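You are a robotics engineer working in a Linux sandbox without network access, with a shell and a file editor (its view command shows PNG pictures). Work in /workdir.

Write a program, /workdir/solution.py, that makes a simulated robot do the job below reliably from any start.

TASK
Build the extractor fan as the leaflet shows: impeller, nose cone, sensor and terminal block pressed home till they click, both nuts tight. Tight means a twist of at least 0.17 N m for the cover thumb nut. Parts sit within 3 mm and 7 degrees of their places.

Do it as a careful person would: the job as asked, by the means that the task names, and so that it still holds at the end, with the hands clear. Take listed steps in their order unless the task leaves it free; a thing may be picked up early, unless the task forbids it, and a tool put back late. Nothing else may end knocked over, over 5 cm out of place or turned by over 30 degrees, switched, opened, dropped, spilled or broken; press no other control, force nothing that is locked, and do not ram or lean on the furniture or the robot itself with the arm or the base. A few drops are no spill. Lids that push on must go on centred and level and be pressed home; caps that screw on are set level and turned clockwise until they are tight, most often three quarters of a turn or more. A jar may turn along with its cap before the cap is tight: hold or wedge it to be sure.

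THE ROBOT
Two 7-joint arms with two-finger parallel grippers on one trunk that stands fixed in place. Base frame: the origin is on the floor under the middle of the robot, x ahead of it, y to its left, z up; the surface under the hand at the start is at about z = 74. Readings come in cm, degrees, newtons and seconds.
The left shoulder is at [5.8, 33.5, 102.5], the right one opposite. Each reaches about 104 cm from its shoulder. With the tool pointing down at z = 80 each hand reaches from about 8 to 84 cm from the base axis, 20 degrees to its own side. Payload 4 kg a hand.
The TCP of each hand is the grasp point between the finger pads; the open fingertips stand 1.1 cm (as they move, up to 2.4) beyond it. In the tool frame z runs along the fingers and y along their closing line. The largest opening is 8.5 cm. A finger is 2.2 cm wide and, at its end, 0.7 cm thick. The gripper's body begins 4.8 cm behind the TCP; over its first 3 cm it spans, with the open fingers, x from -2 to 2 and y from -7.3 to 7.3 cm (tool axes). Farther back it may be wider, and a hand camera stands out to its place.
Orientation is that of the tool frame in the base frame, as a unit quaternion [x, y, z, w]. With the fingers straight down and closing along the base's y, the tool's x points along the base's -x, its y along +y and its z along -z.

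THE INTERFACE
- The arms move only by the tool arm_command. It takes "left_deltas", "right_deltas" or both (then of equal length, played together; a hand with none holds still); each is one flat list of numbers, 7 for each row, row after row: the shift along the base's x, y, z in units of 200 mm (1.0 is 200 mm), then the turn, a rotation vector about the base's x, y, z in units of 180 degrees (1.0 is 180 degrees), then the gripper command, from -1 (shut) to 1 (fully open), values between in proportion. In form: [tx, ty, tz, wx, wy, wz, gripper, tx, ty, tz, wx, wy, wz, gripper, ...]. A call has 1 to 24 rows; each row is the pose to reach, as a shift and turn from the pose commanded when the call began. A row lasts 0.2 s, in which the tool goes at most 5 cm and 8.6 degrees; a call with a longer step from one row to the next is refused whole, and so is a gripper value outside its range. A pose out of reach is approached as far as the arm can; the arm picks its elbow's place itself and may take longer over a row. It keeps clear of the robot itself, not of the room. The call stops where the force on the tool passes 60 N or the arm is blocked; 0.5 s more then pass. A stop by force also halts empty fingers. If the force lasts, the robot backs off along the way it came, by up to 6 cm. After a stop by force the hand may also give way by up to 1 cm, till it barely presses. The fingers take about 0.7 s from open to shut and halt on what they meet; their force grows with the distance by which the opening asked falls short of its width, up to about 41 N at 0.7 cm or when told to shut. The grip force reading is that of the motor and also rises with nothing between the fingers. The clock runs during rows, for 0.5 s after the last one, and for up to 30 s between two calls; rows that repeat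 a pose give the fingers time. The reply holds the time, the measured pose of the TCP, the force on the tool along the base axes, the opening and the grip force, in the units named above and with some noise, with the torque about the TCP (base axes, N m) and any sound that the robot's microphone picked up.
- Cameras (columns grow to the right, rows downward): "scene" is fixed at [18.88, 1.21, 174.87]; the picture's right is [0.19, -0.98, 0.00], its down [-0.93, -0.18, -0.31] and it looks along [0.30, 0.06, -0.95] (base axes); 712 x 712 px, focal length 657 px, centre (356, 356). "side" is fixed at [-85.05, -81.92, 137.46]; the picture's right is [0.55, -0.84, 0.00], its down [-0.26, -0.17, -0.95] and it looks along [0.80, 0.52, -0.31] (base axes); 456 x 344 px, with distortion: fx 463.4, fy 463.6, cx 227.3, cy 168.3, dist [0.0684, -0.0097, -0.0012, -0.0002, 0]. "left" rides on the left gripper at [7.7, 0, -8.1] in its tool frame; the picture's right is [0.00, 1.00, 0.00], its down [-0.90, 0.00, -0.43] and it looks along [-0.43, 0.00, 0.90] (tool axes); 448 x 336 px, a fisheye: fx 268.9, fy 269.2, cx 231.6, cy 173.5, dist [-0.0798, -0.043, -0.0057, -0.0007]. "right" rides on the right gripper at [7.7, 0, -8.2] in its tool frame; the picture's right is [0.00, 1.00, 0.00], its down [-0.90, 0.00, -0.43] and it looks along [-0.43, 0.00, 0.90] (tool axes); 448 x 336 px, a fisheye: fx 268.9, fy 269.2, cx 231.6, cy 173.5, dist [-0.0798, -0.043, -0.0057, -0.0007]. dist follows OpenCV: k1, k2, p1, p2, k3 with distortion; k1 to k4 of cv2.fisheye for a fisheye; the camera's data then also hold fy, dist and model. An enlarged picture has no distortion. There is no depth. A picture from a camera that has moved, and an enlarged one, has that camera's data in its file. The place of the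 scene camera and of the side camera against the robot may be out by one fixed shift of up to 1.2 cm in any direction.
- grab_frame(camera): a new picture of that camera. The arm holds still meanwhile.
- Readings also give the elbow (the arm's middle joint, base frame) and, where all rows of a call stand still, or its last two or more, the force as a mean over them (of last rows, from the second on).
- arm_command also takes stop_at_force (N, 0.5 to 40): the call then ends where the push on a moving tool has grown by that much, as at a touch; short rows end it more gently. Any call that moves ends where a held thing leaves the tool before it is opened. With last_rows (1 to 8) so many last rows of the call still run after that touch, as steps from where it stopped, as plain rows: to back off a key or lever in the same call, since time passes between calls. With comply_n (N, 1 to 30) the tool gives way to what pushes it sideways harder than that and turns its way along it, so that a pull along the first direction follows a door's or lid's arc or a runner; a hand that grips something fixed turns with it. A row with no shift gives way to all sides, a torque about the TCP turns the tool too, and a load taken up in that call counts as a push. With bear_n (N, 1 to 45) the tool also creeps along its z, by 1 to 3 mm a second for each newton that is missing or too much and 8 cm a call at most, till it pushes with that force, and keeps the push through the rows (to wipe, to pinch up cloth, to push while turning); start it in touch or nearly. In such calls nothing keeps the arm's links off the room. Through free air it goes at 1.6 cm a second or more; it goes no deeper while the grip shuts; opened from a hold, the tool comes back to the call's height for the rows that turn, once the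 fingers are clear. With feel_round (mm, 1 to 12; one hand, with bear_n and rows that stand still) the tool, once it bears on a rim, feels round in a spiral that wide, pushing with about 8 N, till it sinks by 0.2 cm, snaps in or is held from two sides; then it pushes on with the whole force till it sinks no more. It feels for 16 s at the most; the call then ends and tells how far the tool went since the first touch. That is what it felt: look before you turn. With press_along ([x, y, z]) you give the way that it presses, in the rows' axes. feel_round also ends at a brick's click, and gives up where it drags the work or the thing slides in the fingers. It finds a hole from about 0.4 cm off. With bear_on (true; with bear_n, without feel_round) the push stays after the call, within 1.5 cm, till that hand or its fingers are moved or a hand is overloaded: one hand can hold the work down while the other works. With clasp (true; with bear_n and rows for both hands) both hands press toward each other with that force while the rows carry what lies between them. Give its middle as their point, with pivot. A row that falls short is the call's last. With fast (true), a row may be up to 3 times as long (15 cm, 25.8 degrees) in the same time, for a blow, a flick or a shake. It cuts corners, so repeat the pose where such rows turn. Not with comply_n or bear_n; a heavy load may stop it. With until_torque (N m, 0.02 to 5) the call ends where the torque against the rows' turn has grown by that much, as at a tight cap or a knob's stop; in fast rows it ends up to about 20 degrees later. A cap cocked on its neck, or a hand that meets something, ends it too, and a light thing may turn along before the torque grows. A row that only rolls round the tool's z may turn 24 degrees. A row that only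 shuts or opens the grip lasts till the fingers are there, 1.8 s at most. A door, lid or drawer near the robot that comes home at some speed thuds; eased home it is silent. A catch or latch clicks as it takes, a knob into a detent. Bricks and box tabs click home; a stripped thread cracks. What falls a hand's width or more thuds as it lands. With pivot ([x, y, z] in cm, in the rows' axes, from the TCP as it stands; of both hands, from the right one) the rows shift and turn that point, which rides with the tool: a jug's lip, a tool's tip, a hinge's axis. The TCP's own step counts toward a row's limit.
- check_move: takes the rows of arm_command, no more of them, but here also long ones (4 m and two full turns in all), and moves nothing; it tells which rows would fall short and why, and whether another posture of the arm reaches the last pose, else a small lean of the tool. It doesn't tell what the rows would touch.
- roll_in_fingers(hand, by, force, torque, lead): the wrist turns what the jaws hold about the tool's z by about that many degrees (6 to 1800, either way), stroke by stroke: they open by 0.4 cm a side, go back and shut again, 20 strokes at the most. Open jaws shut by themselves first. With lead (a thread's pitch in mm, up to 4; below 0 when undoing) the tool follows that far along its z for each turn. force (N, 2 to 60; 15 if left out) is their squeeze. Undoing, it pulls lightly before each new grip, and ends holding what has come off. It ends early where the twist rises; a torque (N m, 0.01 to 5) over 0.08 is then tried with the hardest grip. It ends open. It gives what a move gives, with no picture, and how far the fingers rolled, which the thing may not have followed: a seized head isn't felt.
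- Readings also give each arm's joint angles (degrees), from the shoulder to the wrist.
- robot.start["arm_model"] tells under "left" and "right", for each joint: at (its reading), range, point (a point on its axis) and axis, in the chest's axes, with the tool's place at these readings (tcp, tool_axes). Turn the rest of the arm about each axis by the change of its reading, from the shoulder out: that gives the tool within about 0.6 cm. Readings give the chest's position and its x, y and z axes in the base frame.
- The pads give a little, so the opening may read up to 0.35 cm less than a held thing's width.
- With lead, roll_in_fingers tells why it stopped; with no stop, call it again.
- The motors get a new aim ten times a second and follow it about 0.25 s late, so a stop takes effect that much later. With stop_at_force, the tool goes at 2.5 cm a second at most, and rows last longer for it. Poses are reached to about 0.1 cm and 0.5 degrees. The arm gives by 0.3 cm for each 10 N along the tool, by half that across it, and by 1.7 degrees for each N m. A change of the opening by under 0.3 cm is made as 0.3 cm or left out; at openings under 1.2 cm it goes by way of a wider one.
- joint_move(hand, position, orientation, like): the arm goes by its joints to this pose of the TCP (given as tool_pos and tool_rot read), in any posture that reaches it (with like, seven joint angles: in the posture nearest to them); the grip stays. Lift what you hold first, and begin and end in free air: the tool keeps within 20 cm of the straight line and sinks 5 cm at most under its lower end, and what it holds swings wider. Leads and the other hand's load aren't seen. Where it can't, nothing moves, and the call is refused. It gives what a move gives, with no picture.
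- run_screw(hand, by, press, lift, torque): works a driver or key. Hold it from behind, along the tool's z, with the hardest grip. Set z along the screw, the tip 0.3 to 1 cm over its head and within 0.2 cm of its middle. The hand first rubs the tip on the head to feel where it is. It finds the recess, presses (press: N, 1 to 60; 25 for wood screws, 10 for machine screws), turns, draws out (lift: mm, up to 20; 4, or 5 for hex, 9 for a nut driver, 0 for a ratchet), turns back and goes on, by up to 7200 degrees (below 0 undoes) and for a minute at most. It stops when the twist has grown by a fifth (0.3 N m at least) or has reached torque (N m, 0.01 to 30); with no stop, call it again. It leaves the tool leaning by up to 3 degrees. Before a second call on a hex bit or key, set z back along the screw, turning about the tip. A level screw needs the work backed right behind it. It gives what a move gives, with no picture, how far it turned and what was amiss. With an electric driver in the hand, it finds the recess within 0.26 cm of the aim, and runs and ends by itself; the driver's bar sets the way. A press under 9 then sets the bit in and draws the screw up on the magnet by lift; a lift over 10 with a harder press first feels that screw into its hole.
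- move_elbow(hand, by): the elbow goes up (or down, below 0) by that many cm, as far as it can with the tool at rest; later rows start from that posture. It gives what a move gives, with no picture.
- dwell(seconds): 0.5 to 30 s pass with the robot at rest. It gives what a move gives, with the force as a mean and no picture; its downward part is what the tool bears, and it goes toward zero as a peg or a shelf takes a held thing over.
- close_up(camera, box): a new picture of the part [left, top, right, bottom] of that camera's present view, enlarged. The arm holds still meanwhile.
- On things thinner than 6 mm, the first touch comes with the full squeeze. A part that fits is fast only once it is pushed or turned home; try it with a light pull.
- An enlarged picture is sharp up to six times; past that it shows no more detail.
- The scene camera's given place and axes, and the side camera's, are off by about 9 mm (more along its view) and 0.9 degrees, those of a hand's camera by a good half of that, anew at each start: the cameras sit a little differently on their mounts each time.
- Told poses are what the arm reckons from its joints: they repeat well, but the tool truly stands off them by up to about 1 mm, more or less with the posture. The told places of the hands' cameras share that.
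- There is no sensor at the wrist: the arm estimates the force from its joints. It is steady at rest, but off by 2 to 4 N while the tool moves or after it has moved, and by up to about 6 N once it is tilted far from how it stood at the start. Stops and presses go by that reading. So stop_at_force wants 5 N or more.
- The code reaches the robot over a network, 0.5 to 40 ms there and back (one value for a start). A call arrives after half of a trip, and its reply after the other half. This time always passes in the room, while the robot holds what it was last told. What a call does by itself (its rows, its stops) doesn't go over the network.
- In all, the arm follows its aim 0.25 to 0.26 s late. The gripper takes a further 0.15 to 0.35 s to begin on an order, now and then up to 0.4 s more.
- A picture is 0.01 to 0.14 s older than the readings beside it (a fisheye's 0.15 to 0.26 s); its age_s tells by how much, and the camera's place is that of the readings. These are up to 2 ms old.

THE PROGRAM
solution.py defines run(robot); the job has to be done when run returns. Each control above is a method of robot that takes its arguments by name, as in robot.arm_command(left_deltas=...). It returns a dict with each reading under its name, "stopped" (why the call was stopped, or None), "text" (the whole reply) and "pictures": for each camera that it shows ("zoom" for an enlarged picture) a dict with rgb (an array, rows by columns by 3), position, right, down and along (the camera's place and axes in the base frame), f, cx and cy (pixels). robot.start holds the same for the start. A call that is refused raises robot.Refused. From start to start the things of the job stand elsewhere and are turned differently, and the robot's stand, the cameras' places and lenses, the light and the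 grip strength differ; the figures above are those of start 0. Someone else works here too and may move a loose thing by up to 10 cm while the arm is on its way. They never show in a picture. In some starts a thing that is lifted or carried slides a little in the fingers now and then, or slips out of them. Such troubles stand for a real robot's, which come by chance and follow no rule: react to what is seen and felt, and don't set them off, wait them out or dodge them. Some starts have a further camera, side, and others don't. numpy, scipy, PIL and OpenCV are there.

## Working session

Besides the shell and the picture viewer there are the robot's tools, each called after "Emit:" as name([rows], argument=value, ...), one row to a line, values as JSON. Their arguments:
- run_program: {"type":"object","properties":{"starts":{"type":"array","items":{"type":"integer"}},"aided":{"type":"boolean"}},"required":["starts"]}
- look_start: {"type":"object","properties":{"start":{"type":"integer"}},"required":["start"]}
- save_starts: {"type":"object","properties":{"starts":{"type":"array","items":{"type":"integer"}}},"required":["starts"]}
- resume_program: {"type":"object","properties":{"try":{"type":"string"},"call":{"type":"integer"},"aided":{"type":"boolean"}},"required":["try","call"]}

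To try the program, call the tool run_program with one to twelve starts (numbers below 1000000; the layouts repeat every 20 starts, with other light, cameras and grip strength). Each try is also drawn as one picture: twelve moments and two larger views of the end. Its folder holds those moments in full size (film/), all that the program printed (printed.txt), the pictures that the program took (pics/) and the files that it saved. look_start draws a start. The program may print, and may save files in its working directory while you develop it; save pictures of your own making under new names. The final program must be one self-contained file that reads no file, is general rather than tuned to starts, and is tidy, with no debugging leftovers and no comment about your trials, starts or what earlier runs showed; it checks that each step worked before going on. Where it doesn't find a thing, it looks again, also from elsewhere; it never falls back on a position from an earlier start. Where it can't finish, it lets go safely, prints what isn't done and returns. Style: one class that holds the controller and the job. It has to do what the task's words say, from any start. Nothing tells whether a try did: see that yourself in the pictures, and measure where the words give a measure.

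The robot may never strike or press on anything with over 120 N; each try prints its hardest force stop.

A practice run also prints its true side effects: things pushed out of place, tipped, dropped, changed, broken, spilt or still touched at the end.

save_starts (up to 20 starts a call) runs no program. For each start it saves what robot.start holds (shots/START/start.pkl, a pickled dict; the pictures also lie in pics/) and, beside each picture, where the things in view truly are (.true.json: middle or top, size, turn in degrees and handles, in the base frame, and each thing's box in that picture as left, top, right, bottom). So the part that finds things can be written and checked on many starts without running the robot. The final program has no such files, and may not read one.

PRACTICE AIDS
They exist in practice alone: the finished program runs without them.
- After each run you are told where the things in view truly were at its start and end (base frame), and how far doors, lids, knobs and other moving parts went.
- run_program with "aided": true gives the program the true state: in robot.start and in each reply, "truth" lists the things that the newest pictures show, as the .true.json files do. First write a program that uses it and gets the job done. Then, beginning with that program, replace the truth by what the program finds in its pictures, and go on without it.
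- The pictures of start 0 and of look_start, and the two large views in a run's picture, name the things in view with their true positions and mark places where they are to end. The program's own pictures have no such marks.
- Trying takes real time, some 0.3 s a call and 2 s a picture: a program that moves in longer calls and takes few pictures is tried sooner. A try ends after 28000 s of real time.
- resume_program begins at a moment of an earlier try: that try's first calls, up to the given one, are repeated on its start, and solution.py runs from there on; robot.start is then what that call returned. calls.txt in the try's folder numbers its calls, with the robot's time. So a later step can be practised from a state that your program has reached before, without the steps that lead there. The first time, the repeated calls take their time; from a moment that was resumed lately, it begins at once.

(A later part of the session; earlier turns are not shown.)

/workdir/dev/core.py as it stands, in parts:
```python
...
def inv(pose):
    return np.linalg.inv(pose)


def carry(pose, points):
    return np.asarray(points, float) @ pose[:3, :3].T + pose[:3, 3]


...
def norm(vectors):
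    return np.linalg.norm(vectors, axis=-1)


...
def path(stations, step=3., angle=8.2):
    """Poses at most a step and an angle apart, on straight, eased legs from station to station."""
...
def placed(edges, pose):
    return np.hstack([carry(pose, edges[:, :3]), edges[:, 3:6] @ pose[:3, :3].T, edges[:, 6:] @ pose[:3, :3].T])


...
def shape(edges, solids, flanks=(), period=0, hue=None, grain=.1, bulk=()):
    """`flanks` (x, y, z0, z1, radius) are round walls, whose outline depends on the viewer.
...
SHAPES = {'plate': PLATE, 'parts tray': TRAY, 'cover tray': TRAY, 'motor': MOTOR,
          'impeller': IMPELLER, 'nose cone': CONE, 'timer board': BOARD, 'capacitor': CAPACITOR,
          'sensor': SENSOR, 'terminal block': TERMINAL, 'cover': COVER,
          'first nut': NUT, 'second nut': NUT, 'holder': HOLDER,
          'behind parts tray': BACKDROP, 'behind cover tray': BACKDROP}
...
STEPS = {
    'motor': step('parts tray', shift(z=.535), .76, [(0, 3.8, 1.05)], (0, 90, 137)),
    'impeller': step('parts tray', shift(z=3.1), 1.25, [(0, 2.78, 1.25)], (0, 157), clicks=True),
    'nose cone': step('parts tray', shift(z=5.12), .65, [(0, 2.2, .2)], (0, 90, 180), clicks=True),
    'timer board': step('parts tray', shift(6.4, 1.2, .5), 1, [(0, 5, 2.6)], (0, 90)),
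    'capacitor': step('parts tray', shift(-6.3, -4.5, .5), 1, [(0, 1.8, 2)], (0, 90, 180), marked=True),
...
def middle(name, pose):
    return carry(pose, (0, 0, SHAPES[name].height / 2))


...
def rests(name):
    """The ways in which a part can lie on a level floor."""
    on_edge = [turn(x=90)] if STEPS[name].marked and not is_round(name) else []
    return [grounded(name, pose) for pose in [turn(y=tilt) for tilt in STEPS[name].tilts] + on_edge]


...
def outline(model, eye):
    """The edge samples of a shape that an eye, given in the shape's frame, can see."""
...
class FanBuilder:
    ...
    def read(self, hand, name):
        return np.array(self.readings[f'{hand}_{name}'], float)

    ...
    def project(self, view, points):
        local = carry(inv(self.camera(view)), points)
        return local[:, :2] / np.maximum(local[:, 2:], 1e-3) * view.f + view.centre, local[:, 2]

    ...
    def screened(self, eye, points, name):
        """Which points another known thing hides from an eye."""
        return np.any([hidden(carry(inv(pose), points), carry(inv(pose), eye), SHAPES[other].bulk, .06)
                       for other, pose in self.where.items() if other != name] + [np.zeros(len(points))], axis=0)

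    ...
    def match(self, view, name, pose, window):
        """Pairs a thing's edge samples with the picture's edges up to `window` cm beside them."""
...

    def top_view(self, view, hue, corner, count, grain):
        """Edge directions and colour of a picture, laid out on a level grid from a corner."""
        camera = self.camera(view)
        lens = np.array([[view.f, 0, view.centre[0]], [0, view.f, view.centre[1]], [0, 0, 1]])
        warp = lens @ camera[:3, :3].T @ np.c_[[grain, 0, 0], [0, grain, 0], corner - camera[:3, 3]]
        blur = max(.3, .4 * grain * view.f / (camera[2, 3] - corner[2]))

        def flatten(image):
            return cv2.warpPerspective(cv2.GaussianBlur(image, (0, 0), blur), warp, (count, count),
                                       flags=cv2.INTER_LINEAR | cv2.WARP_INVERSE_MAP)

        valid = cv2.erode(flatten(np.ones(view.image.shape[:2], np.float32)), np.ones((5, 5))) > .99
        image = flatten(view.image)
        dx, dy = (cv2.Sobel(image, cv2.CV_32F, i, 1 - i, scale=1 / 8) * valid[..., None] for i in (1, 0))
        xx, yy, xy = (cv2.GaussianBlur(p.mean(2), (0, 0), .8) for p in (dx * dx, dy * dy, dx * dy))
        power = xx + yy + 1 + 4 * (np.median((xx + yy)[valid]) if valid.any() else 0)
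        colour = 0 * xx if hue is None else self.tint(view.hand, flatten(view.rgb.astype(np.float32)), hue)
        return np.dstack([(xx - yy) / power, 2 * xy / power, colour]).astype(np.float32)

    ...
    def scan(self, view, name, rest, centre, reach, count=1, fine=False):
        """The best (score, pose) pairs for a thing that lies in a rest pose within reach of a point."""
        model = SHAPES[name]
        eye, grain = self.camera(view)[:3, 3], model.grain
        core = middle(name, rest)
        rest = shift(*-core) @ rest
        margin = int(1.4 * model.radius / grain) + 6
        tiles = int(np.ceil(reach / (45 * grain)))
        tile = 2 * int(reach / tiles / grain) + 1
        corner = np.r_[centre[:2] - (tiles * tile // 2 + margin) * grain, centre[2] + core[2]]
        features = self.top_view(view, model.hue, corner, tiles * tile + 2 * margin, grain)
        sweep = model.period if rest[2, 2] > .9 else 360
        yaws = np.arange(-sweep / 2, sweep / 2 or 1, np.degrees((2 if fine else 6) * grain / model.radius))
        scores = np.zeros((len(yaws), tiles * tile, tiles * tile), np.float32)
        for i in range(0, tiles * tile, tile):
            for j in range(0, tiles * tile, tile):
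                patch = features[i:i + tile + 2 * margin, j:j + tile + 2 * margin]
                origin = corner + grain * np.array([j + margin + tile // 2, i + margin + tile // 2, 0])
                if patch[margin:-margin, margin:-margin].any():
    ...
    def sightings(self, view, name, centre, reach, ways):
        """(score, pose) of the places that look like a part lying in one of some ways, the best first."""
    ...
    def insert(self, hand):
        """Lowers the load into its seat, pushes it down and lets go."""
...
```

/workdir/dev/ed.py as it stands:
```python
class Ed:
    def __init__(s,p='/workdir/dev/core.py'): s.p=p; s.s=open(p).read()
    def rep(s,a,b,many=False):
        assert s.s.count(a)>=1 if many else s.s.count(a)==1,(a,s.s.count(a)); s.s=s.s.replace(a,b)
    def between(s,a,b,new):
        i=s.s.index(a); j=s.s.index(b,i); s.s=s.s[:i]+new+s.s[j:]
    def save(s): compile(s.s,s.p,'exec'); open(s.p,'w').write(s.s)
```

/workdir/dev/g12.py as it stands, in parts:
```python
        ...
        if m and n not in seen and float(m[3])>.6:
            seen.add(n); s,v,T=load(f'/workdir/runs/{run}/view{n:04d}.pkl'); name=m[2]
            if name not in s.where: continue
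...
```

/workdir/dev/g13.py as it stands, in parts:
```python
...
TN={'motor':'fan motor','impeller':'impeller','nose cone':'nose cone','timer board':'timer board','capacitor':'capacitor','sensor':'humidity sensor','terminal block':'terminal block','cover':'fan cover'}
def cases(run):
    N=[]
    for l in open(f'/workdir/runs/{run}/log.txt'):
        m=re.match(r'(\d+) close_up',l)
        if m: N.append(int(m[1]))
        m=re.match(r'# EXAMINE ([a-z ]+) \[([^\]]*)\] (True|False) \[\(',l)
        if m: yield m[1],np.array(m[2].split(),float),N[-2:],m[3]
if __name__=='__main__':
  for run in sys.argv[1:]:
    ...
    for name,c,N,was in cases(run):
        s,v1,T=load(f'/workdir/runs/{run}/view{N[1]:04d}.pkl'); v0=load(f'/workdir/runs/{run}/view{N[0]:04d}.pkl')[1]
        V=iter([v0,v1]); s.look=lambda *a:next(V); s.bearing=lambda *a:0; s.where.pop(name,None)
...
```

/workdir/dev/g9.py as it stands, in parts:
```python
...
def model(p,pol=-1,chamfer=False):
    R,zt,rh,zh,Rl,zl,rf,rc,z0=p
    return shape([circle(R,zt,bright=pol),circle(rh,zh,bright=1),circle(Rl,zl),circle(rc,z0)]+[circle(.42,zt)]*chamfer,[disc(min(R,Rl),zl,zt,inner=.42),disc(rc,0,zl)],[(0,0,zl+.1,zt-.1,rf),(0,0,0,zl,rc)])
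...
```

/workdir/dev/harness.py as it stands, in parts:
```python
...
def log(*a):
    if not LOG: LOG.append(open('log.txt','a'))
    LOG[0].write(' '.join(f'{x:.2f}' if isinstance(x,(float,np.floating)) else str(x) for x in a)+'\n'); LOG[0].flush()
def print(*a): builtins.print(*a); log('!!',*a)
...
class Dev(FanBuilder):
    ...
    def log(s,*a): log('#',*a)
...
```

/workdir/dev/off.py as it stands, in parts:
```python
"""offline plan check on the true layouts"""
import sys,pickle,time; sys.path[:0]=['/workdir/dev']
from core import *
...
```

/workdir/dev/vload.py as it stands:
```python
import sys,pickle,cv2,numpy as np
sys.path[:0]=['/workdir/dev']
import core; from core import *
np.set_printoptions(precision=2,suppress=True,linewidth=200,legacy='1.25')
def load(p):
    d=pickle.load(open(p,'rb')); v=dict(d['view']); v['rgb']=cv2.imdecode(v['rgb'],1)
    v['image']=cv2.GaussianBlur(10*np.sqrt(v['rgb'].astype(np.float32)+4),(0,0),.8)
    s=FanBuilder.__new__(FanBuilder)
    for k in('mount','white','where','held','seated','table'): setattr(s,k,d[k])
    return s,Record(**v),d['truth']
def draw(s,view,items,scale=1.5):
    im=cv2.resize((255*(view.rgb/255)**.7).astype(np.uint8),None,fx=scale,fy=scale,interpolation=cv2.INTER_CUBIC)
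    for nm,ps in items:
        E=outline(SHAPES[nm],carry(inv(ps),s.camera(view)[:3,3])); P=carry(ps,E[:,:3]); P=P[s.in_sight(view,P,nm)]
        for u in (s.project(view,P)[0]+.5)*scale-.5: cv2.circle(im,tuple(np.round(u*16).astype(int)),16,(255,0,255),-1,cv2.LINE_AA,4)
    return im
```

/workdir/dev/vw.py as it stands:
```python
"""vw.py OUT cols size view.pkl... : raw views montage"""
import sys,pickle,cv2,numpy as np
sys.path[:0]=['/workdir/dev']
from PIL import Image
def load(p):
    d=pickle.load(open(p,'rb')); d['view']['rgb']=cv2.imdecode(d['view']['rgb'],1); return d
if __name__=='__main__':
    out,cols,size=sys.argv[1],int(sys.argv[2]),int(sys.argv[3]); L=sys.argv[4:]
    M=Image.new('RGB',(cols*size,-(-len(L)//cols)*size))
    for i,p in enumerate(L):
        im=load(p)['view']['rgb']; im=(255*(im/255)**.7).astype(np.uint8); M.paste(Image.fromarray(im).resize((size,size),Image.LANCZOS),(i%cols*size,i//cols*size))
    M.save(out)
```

```bash
cd /workdir; cat > dv.sh <<'EOF'
#!/bin/bash
# dv.sh run : drop events
grep -E '^(!!|# (UNWIND-no|EXAMINE.*True|choose pick|END))|REFUSED|left the' /workdir/runs/$1/log.txt | sed -E 's/\[\(([0-9.]+), ([-0-9.]+)\).*\] rest/\1,\2 rest/; s/ foot=[0-9.]+//; s/UNWIND-no: //; s/choose pick //; s/_grasps//; s/ q=\[[^]]*\]//; s/ T=\[[^]]*\]//' | grep -v "was DROPPED" | uniq | cut -c1-${2:-150}
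EOF
chmod +x dv.sh; for r in 23 24 25 26; do echo == $r; ./dv.sh 037_start$r | head -32; done
```

```text
== 23
# left motor seating 1.20 open 5.20 hd -7 lean 0 strain 0.00
# DROP motor from [47.76 12.49 82.84] plate frame [-15.46  -5.23   8.82]
# EXAMINE motor [42.62 15.59 75.97] True 0.89,0.0 rest [(0.84, -0.0)] | err[ 0.01 -0.07  0.  ] yaw=-130.0 tilt=90 my tilt 90
# left motor flat 1.26 open 5.20 hd -39 lean 0 strain 0.00
# left motor turning 0.65 open 5.19 hd 60 lean -30 strain 0.12
# left motor seating 1.33 open 5.20 hd -121 lean 0 strain 0.00
# DROP motor from [52.76 -0.73 82.89] plate frame [-2.19 -0.41  8.87]
# EXAMINE motor [56.1   9.79 75.92] True 0.91,0.0 rest [(0.86, -0.0)] | err[-0.   -0.12  0.01] yaw=57.0 tilt=90 my tilt 90
# SHOVE motor
# EXAMINE motor [55.7   8.29 75.57] True 0.91,-0.0 rest [(0.89, -0.0)] | err[ 0.   -0.12  0.  ] yaw=57.0 tilt=90 my tilt 90
# left motor flat 1.44 open 4.50 hd -33 lean 0 strain 0.00
# left motor turning 0.77 open 5.19 hd 90 lean -30 strain 0.31
# left motor seating 1.35 open 5.20 hd -61 lean 0 strain 0.00
# DROP motor from [52.22  2.05 82.82] plate frame [-4.97 -0.92  8.8 ]
# EXAMINE motor [51.78  3.98 76.42] True 0.88,1.0 rest [(0.33, 1.0)] | err[-0.01 -0.06 -0.05] yaw=-22.0 tilt=3 my tilt 3
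# left motor seating 1.35 open 5.20 hd -77 lean 1 strain 0.00
# DROP motor from [52.68 -0.42 82.33] plate frame [-2.54 -0.49  8.31]
# EXAMINE motor [52.34 12.06 75.57] True 0.88,0.85 rest [(0.23, 1.0)] | err[ 0.01 -0.07  0.03] yaw=7.0 tilt=32 my tilt 32
# left motor seating 1.29 open 5.20 hd -45 lean -23 strain 0.08
# DROP motor from [53.23 -3.03 82.87] plate frame [0.   0.   8.84]
!! Trouble: the motor was not found.
# EXAMINE motor [76.71 18.93 75.57] True 0.82,-0.25 rest [(0.0, 0.0)] | err[24.47 19.8   2.91] yaw=-18.0 tilt=137 my tilt 107
# SHOVE motor
!! Trouble: no way to get at the motor.
# EXAMINE motor [74.67  9.3  75.92] True 0.64,0.03 rest [(0.0, 0.0)] | err[22.75 11.12  0.84] yaw=-18.0 tilt=137 my tilt 88
# SHOVE motor
!! Trouble: no way to get at the motor.
# EXAMINE motor [76.64 18.93 75.57] True 0.75,0.23 rest [(0.0, -0.0)] | err[25.4  20.42  3.08] yaw=-18.0 tilt=137 my tilt 77
# SHOVE motor
!! Trouble: no way to get at the motor.
!! FAILED motor
!! done with ['motor', 'motor', 'motor', 'motor', 'motor', 'motor', 'impeller', 'impeller', 'impeller', 'impeller', 'nose cone', 'nose cone', 'nose co
== 24
# left motor seating 1.17 open 5.20 hd -72 lean 0 strain 0.00
73 arm_command {'left_deltas': 10} t=150.6 pos=[38.39, 26.52, 84.28] F=[-0.1, -2.2, 0.4] w=0.0 g=29.9 || stopped in row 5 (left hand): the held thing 
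# DROP motor from [39.27 21.1  82.89] plate frame [-12.4   -2.43   8.82]
# EXAMINE motor [38.59 27.96 76.37] True 0.87,1.0 rest [(0.81, 1.0)] | err[-0.11  0.05  0.04] yaw=74.0 tilt=0 my tilt 0
# left motor seating 1.20 open 5.20 hd -37 lean 0 strain 0.00
# DROP motor from [39.28 22.97 82.81] plate frame [-14.19  -2.4    8.74]
# EXAMINE motor [38.32 25.59 76.37] True 0.87,1.0 rest [(0.84, 1.0)] | err[-0.07  0.01  0.05] yaw=46.0 tilt=0 my tilt 0
# left motor seating 1.31 open 5.20 hd -89 lean 0 strain 0.00
# DROP motor from [41.33  9.7  82.84] plate frame [-1.   -0.2   8.77]
# EXAMINE motor [42.61  6.2  76.12] True 0.56,-0.87 rest [(0.31, -0.73)] | err[-0.08 -0.52 -0.09] yaw=-13.0 tilt=138 my tilt 150
# SHOVE motor
!! Trouble: the motor was not found.
# EXAMINE motor [22.34 41.21 75.62] True 0.58,-0.45 rest [(0.43, -0.73)] | err[-23.1   36.31   0.66] yaw=-10.0 tilt=127 my tilt 117
# SHOVE motor
!! Trouble: no way to get at the motor.
!! Trouble: the motor was not found.
!! FAILED motor
!! done with ['motor', 'motor', 'motor', 'motor', 'motor', 'motor', 'impeller', 'impeller', 'impeller', 'impeller', 'nose cone', 'nose cone', 'nose co
# END t 2173.90 cpu 924.91
== 25
# left motor seating 1.22 open 5.20 hd -36 lean 0 strain 0.09
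# DROP motor from [42.68  1.15 82.8 ] plate frame [-0.    0.    8.74]
# EXAMINE motor [ 50.86 -15.82  76.36] True 0.76,1.0 rest [(0.62, 1.0)] | err[  5.82 -17.87  -0.67] yaw=-85.0 tilt=29 my tilt 2
# SHOVE motor
!! Trouble: no way to get at the motor.
# EXAMINE motor [ 50.87 -15.86  76.36] True 0.76,1.0 rest [(0.66, 1.0)] | err[  5.78 -17.76  -0.67] yaw=-85.0 tilt=29 my tilt 4
# SHOVE motor
!! Trouble: no way to get at the motor.
# EXAMINE motor [ 50.89 -15.85  76.36] True 0.79,0.98 rest [(0.62, 1.0)] | err[  5.86 -17.98  -0.69] yaw=-85.0 tilt=29 my tilt 11
# SHOVE motor
!! Trouble: no way to get at the motor.
# EXAMINE motor [ 50.87 -15.87  76.36] True 0.72,0.96 rest [(0.56, 1.0)] | err[  5.68 -17.6   -0.7 ] yaw=-85.0 tilt=29 my tilt 18
# SHOVE motor
!! Trouble: no way to get at the motor.
# EXAMINE motor [ 50.78 -15.82  76.36] True 0.84,1.0 rest [(0.84, 1.0)] | err[  5.21 -16.75  -0.64] yaw=-85.0 tilt=29 my tilt 0
# SHOVE motor
!! Trouble: no way to get at the motor.
# EXAMINE motor [ 50.77 -15.86  76.36] True 0.79,0.97 rest [(0.69, 1.0)] | err[  5.75 -17.76  -0.74] yaw=-85.0 tilt=29 my tilt 14
# SHOVE motor
!! Trouble: no way to get at the motor.
# EXAMINE motor [ 50.87 -15.87  76.36] True 0.82,1.0 rest [(0.6, 1.0)] | err[  5.76 -17.77  -0.7 ] yaw=-85.0 tilt=29 my tilt 3
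# SHOVE motor
!! Trouble: no way to get at the motor.
# EXAMINE motor [ 50.75 -15.74  76.36] True 0.78,0.88 rest [(0.6, 1.0)] | err[  5.56 -17.35  -0.78] yaw=-85.0 tilt=29 my tilt 28
# SHOVE motor
!! Trouble: no way to get at the motor.
# EXAMINE motor [ 50.85 -15.86  76.36] True 0.76,0.97 rest [(0.73, 1.0)] | err[  5.91 -18.07  -0.63] yaw=-85.0 tilt=29 my tilt 0
# SHOVE motor
!! Trouble: no way to get at the motor.
!! FAILED motor
!! done with ['motor', 'motor', 'motor', 'motor', 'motor', 'motor', 'impeller', 'impeller', 'impeller', 'impeller', 'nose cone', 'nose cone', 'nose co
# END t 1105.40 cpu 444.54
== 26
# left motor seating 1.34 open 5.20 hd -141 lean 0 strain 0.04
# DROP motor from [38.21  6.57 82.74] plate frame [-11.17  -2.33   8.77]
# EXAMINE motor [32.98  9.94 75.87] True 0.8,1.0 rest [(0.66, 1.0)] | err[0.09 0.02 0.07] yaw=-94.0 tilt=0 my tilt 0
# left motor seating 1.10 open 5.20 hd -89 lean 0 strain 0.00
# DROP motor from [40.82 -2.21 82.46] plate frame [-2.1  -0.95  8.49]
!! Trouble: the motor was not found.
# EXAMINE motor [40.48  2.47 76.37] True 0.93,-0.12 rest [(0.41, -0.0)] | err[ 0.11 -0.03  0.1 ] yaw=33.0 tilt=97 my tilt 97
# left motor flat 6.02 open 5.20 hd -73 lean 0 strain 0.00
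# left motor turning 0.68 open 5.20 hd -150 lean -30 strain 0.17
# left motor seating 1.33 open 5.20 hd 6 lean 0 strain 0.00
# DROP motor from [42.89 -2.19 85.75] plate frame [-1.9   1.1  11.78]
# EXAMINE motor [44.7  -3.7  76.02] True 0.66,-0.77 rest [(0.41, -0.73)] | err[0.87 0.09 1.18] yaw=95.0 tilt=138 my tilt 141
# left motor flat 4.03 open 4.10 hd -88 lean 0 strain 0.00
# left motor flat 1.56 open 4.50 hd -90 lean 0 strain 0.00
!! Trouble: the motor is not where it was.
!! Trouble: the motor was not found.
# EXAMINE motor [ 43.98 -10.05  76.37] True 0.65,-0.71 rest [(0.29, -0.73)] | err[ 2.23 -0.73  3.7 ] yaw=95.0 tilt=138 my tilt 145
# left motor turning 2.58 open 5.20 hd -169 lean 2 strain 0.48
!! Trouble: the motor is not where it was.
# EXAMINE motor [44.74 -3.64 76.02] True 0.64,-0.79 rest [(0.37, -0.73)] | err[0.93 0.07 1.19] yaw=95.0 tilt=138 my tilt 142
# left motor flat 6.84 open 4.10 hd -89 lean 0 strain 0.00
# left motor flat 1.51 open 4.50 hd -87 lean 0 strain 0.00
# left motor turning 2.27 open 5.20 hd 119 lean 13 strain 0.86
# left motor turning 2.22 open 4.50 hd 112 lean 13 strain 0.82
# left motor flat 0.97 open 5.20 hd -90 lean 0 strain 0.07
# left motor turning 0.64 open 5.20 hd -120 lean -30 strain 0.00
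# left motor seating 1.36 open 5.20 hd -22 lean 0 strain 0.00
# DROP motor from [50.73 17.43 85.8 ] plate frame [-20.25  11.8   11.83]
!! Trouble: the motor was not found.
!! FAILED motor
!! done with ['motor', 'motor', 'motor', 'motor', 'motor', 'motor', 'impeller', 'impeller', 'impeller', 'impeller', 'nose cone', 'nose cone', 'nose co
# END t 2735.80 cpu 1147.20
```

```bash
cd /workdir/dev && cat > /tmp/t.py <<'EOF'
import sys; sys.path.insert(0,'/workdir/dev')
from g13 import *
for run in sys.argv[1:]:
    out=[]
    for name,c,N,was in cases(run):
        T=pickle.load(open(f'/workdir/runs/{run}/view{N[1]:04d}.pkl','rb'))['truth']; t=T[TN[name]]
        d=norm((c-t['centre'])[:2])
        if d<4: out.append(f"{N[0]},{N[1]}:{was[0]} d={d:.1f} tilt={t['tilt']} z={t['centre'][2]:.1f} r={norm(np.subtract(t['centre'],T['fan back plate']['centre'])[:2]):.1f}")
    print(run,len(list(cases(run))),*out,sep='\n  ')
EOF
python3 /tmp/t.py 037_start23 037_start24 037_start25 037_start26; cd ..; for r in 23 24 25 26; do ls runs/037_start$r/film | tail -2; done
```

```text
037_start23
  75
  102,105:T d=2.6 tilt=90 z=76.3 r=22.3
  202,205:T d=1.5 tilt=90 z=75.9 r=14.1
  252,255:T d=1.9 tilt=90 z=75.9 r=12.1
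  310,313:T d=0.1 tilt=3 z=77.4 r=6.8
  340,343:T d=0.6 tilt=32 z=76.5 r=14.4
037_start24
  73
  89,92:T d=0.0 tilt=0 z=76.3 r=19.5
  119,122:T d=0.2 tilt=0 z=76.3 r=17.1
  191,194:T d=0.3 tilt=138 z=76.2 r=2.0
  273,276:F d=0.3 tilt=127 z=76.3 r=2.1
  311,314:F d=0.2 tilt=127 z=76.3 r=2.1
037_start25
  32
  280,283:F d=0.2 tilt=29 z=77.0 r=0.1
037_start26
  89
  110,113:T d=0.1 tilt=0 z=75.9 r=16.8
  267,270:T d=1.6 tilt=97 z=76.9 r=7.5
  403,406:T d=3.9 tilt=138 z=76.2 r=2.0
  827,830:T d=4.0 tilt=138 z=76.2 r=2.0
  921,924:F d=0.2 tilt=56 z=76.5 r=38.1
10_1787s.png
11_2162s.png
10_1794s.png
11_2174s.png
10_954s.png
11_1105s.png
10_2291s.png
11_2736s.png
```

```bash
cd /workdir/runs && f=$(grep -A12 "DROP motor from \[53.23" 037_start23/log.txt | grep -m1 close_up | cut -d' ' -f1); python3 ../dev/vw.py /tmp/a.png 4 400 037_start23/view0$f.pkl 037_start24/view0191.pkl 037_start24/view0194.pkl 037_start24/view0273.pkl 037_start24/view0276.pkl 037_start25/view0280.pkl 037_start25/view0283.pkl 037_start26/view0403.pkl 037_start26/view0406.pkl 037_start26/view0921.pkl 037_start26/view0924.pkl 037_start24/view0188.pkl
```

```text
(no output)
```

View /tmp/a.png

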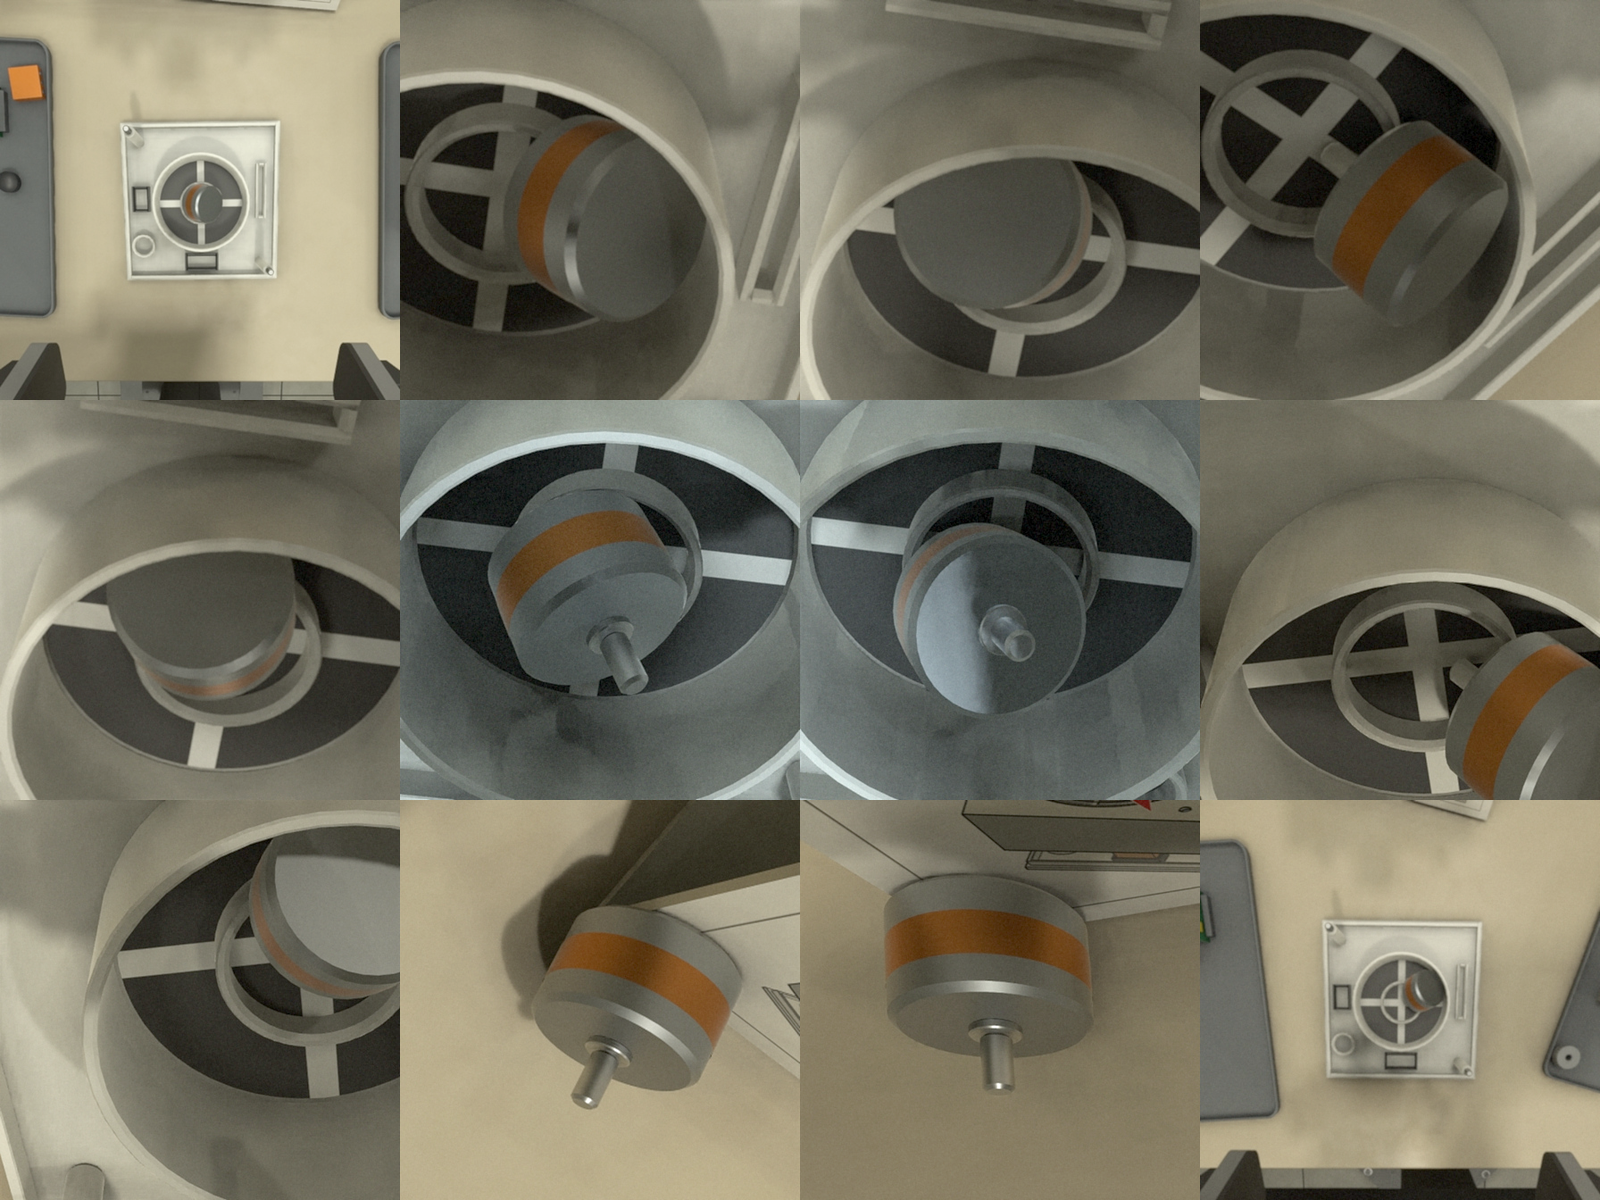

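```bash
cd /workdir && cp dev/core.py dev/core_v7.py; cat > /tmp/e.py <<'EOF'
import sys; sys.path.insert(0,'/workdir/dev')
from ed import Ed
e=Ed()
e.rep('''    def top_view(self, view, hue, corner, count, grain):
        """Edge directions and colour of a picture, laid out on a level grid from a corner."""
        camera = self.camera(view)
''','''    def unexplained(self, view, name):
        """A mask of the picture without the edges of the plate and the parts that are known."""
        mask, eye = np.ones(view.image.shape[:2], np.float32), self.camera(view)[:3, 3]
        for other, pose in self.where.items():
            if name in STEPS and other != name and (other in STEPS or other == 'plate'):
                edges = placed(outline(SHAPES[other], carry(inv(pose), eye)), pose)
                edges = edges[~self.screened(eye, edges[:, :3], other)]
                (starts, depth), (ends, _) = (self.project(view, edges[:, :3] + k * edges[:, 3:6]) for k in (-.2, .2))
                strokes = np.stack([starts, ends], 1)[depth > 3].round().astype(np.int32)
                cv2.polylines(mask, strokes, False, 0, int(.2 * view.f / norm(eye - pose[:3, 3])) + 1)
        return mask

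    def top_view(self, view, name, corner, count):
        """Edge directions and a thing's colour in a picture, laid out on a level grid from a corner."""
        camera, hue, grain = self.camera(view), SHAPES[name].hue, SHAPES[name].grain
''')
e.rep('''        return np.dstack([(xx - yy) / power, 2 * xy / power, colour]).astype(np.float32)''','''        share = flatten(self.unexplained(view, name)) / power
        return np.dstack([(xx - yy) * share, 2 * xy * share, colour]).astype(np.float32)''')
e.rep("self.top_view(view, model.hue, corner, tiles * tile + 2 * margin, grain)","self.top_view(view, name, corner, tiles * tile + 2 * margin)")
e.save()
EOF
python3 /tmp/e.py; cat > dev/g14.py <<'EOF'
"""g14.py run... : rank of the true place among the search candidates"""
from g13 import *
def overviews(run):
    L=open(f'/workdir/runs/{run}/log.txt').read().split('\n'); name=None; seen=set()
    for i,l in enumerate(L):
        m=re.match(r'# MARK (search|install) ([a-z ]+) \d',l)
        if m: name=m[2]
        m=re.match(r'(\d+) close_up',l)
        if m and L[i+1].startswith('# scan[<genexpr>] '+str(name)): yield name,int(m[1])
if __name__=='__main__':
  for run in sys.argv[1:]:
    seen=set()
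    for name,n in overviews(run):
        s,v,T=load(f'/workdir/runs/{run}/view{n:04d}.pkl'); s.where.pop(name,None)
        cam=s.camera(v); c=cam[:3,3]+cam[:3,2]*(74-cam[2,3])/cam[2,2]
        L=T['nuts'] if 'nut' in name else [T[TN[name]]]
        L=[t for t in L if all(norm(middle(o,p)-t['centre'])>1.5 for o,p in s.where.items() if SHAPES[o] is SHAPES[name])] or L
        t=L[0]; key=(name,tuple(np.round(t['centre'])),tuple(np.round(c/5)))
        if np.abs((c-t['centre'])[:2]).max()>15 or key in seen: continue
        seen.add(key); t0=time.process_time()
        F=s.sightings(v,name,c,16,WAYS(name) if 'WAYS' in globals() else rests(name)); pts=[]
        for sc,p in F:
            q=middle(name,p)
            if all(norm((q-o)[:2])>1.5 for _,o in pts): pts.append((sc,q))
        hit=[(i,round(sc,2),round(float(norm((q-t['centre'])[:2])),1)) for i,(sc,q) in enumerate(pts) if norm((q-t['centre'])[:2])<2.7]
        other=[round(sc,2) for sc,q in pts if norm((q-t['centre'])[:2])>=2.7][:3]
        print(run[:3],run[-2:],n,name,'tilt',t['tilt'],'r',round(norm(np.subtract(t['centre'],s.where['plate'][:3,3])[:2])),'hit',hit[:1],'false',other,f'{time.process_time()-t0:.0f}s',flush=True)
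EOF
cd dev; export OMP_NUM_THREADS=1; (timeout 570 python3 g14.py 034_start17 037_start23 037_start24 > /tmp/o1 2>&1) & (timeout 570 python3 g14.py 037_start25 037_start26 036_start20 036_start21 > /tmp/o2 2>&1); wait; cat /tmp/o1 /tmp/o2
```

```text
034 17 83 motor tilt 136 r 22 hit [(0, 0.53, 0.2)] false [0.45, 0.4, 0.32] 5s
034 17 96 motor tilt 137 r 22 hit [(0, 0.61, 0.2)] false [0.46, 0.38, 0.35] 4s
034 17 199 motor tilt 137 r 22 hit [(0, 0.65, 0.8)] false [0.5, 0.32, 0.29] 4s
037 23 84 motor tilt 90 r 22 hit [(1, 0.42, 2.0)] false [0.48, 0.39, 0.19] 5s
037 23 99 motor tilt 90 r 22 hit [(0, 0.53, 2.6)] false [0.44, 0.35, 0.13] 5s
037 23 157 motor tilt 90 r 14 hit [(0, 0.38, 1.9)] false [0.37, 0.24, 0.23] 5s
037 23 178 motor tilt 90 r 14 hit [(2, 0.41, 2.2)] false [0.49, 0.43, 0.34] 5s
037 23 213 motor tilt 90 r 12 hit [(1, 0.41, 0.4)] false [0.42, 0.37, 0.3] 5s
037 23 243 motor tilt 90 r 12 hit [(1, 0.37, 1.8)] false [0.4, 0.27, 0.26] 5s
037 23 307 motor tilt 3 r 7 hit [(0, 0.63, 0.3)] false [0.41, 0.22, 0.16] 5s
037 23 337 motor tilt 32 r 15 hit [(0, 0.73, 0.8)] false [0.31, 0.2, 0.19] 5s
037 23 367 motor tilt 137 r 0 hit [(8, 0.15, 2.0)] false [0.39, 0.37, 0.27] 5s
037 23 467 motor tilt 137 r 0 hit [] false [0.45, 0.39, 0.37] 5s
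037 23 591 motor tilt 137 r 0 hit [] false [0.42, 0.4, 0.38] 5s
037 23 758 motor tilt 137 r 0 hit [] false [0.48, 0.46, 0.37] 5s
037 24 86 motor tilt 0 r 19 hit [(0, 0.84, 0.0)] false [0.3, 0.3, 0.3] 5s
037 24 116 motor tilt 0 r 17 hit [(0, 0.87, 0.2)] false [0.3, 0.2] 5s
037 24 146 motor tilt 138 r 2 hit [(5, 0.18, 0.0)] false [0.41, 0.33, 0.32] 4s
037 24 202 motor tilt 127 r 4 hit [(2, 0.25, 0.3)] false [0.33, 0.28, 0.24] 4s
037 24 238 motor tilt 127 r 4 hit [(2, 0.27, 1.2)] false [0.42, 0.4, 0.23] 4s
037 24 270 motor tilt 127 r 4 hit [(2, 0.35, 0.3)] false [0.41, 0.39, 0.33] 4s
037 24 380 motor tilt 127 r 2 hit [(4, 0.21, 1.2)] false [0.43, 0.43, 0.31] 4s
037 25 86 motor tilt 29 r 0 hit [(5, 0.09, 0.7)] false [0.4, 0.39, 0.38] 5s
037 26 86 motor tilt 0 r 11 hit [(0, 0.82, 0.1)] false [0.19, 0.16, 0.14] 5s
037 26 107 motor tilt 0 r 17 hit [(0, 0.66, 0.2)] false [0.49, 0.31, 0.3] 4s
037 26 137 motor tilt 97 r 8 hit [] false [0.44, 0.39, 0.36] 5s
037 26 203 motor tilt 97 r 8 hit [] false [0.42, 0.4, 0.39] 5s
037 26 264 motor tilt 97 r 8 hit [(4, 0.21, 0.4)] false [0.4, 0.4, 0.35] 5s
037 26 326 motor tilt 138 r 2 hit [(4, 0.2, 0.1)] false [0.35, 0.29, 0.25] 5s
037 26 350 motor tilt 138 r 2 hit [(5, 0.12, 0.6)] false [0.43, 0.39, 0.31] 5s
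037 26 400 motor tilt 138 r 2 hit [] false [0.43, 0.4, 0.39] 5s
037 26 467 motor tilt 138 r 2 hit [(5, 0.09, 0.1)] false [0.43, 0.4, 0.34] 5s
036 20 86 motor tilt 7 r 8 hit [(0, 0.47, 0.4)] false [0.42, 0.32, 0.31] 5s
036 20 139 impeller tilt 4 r 2 hit [(0, 0.74, 0.6)] false [] 6s
036 20 193 nose cone tilt 171 r 15 hit [(0, 0.93, 0.2)] false [0.49, 0.45, 0.44] 2s
036 20 233 nose cone tilt 86 r 36 hit [(0, 0.66, 0.2)] false [0.51, 0.48, 0.41] 2s
036 20 317 timer board tilt 85 r 8 hit [(0, 0.7, 0.1)] false [0.62, 0.55, 0.15] 5s
036 20 361 timer board tilt 90 r 25 hit [(0, 1.05, 0.1)] false [0.44, 0.38] 5s
036 20 474 capacitor tilt 90 r 15 hit [(0, 1.59, 0.1)] false [0.74, 0.62] 3s
036 20 602 sensor tilt 90 r 21 hit [(0, 1.74, 0.1)] false [0.61, 0.48, 0.25] 3s
036 20 624 sensor tilt 90 r 22 hit [(0, 1.63, 0.0)] false [0.58] 3s
036 20 731 terminal block tilt 90 r 32 hit [(0, 1.61, 0.2)] false [] 4s
036 20 785 terminal block tilt 90 r 28 hit [(0, 1.68, 0.2)] false [] 4s
036 20 874 cover tilt 3 r 22 hit [(0, 0.88, 0.2)] false [] 5s
036 20 926 first nut tilt 0 r 30 hit [(0, 0.9, 0.2)] false [0.47, 0.45, 0.44] 3s
036 20 1018 second nut tilt 0 r 19 hit [(0, 0.93, 0.1)] false [0.49, 0.48, 0.46] 3s
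036 21 84 motor tilt 0 r 19 hit [(0, 0.86, 0.1)] false [0.38, 0.33, 0.31] 4s
036 21 114 motor tilt 0 r 19 hit [(0, 0.85, 0.2)] false [0.38, 0.36, 0.32] 5s
036 21 166 impeller tilt 0 r 20 hit [(0, 1.53, 0.1)] false [] 6s
036 21 220 nose cone tilt 0 r 13 hit [(0, 0.95, 0.2)] false [0.27, 0.22, 0.21] 2s
036 21 273 timer board tilt 74 r 19 hit [(0, 1.51, 0.1)] false [0.84] 5s
036 21 343 capacitor tilt 0 r 24 hit [(0, 1.21, 0.1)] false [0.56, 0.54, 0.19] 3s
036 21 440 sensor tilt 90 r 27 hit [(0, 1.74, 0.1)] false [0.52, 0.45] 4s
036 21 573 terminal block tilt 90 r 11 hit [(0, 1.68, 0.1)] false [0.67, 0.61] 4s
```

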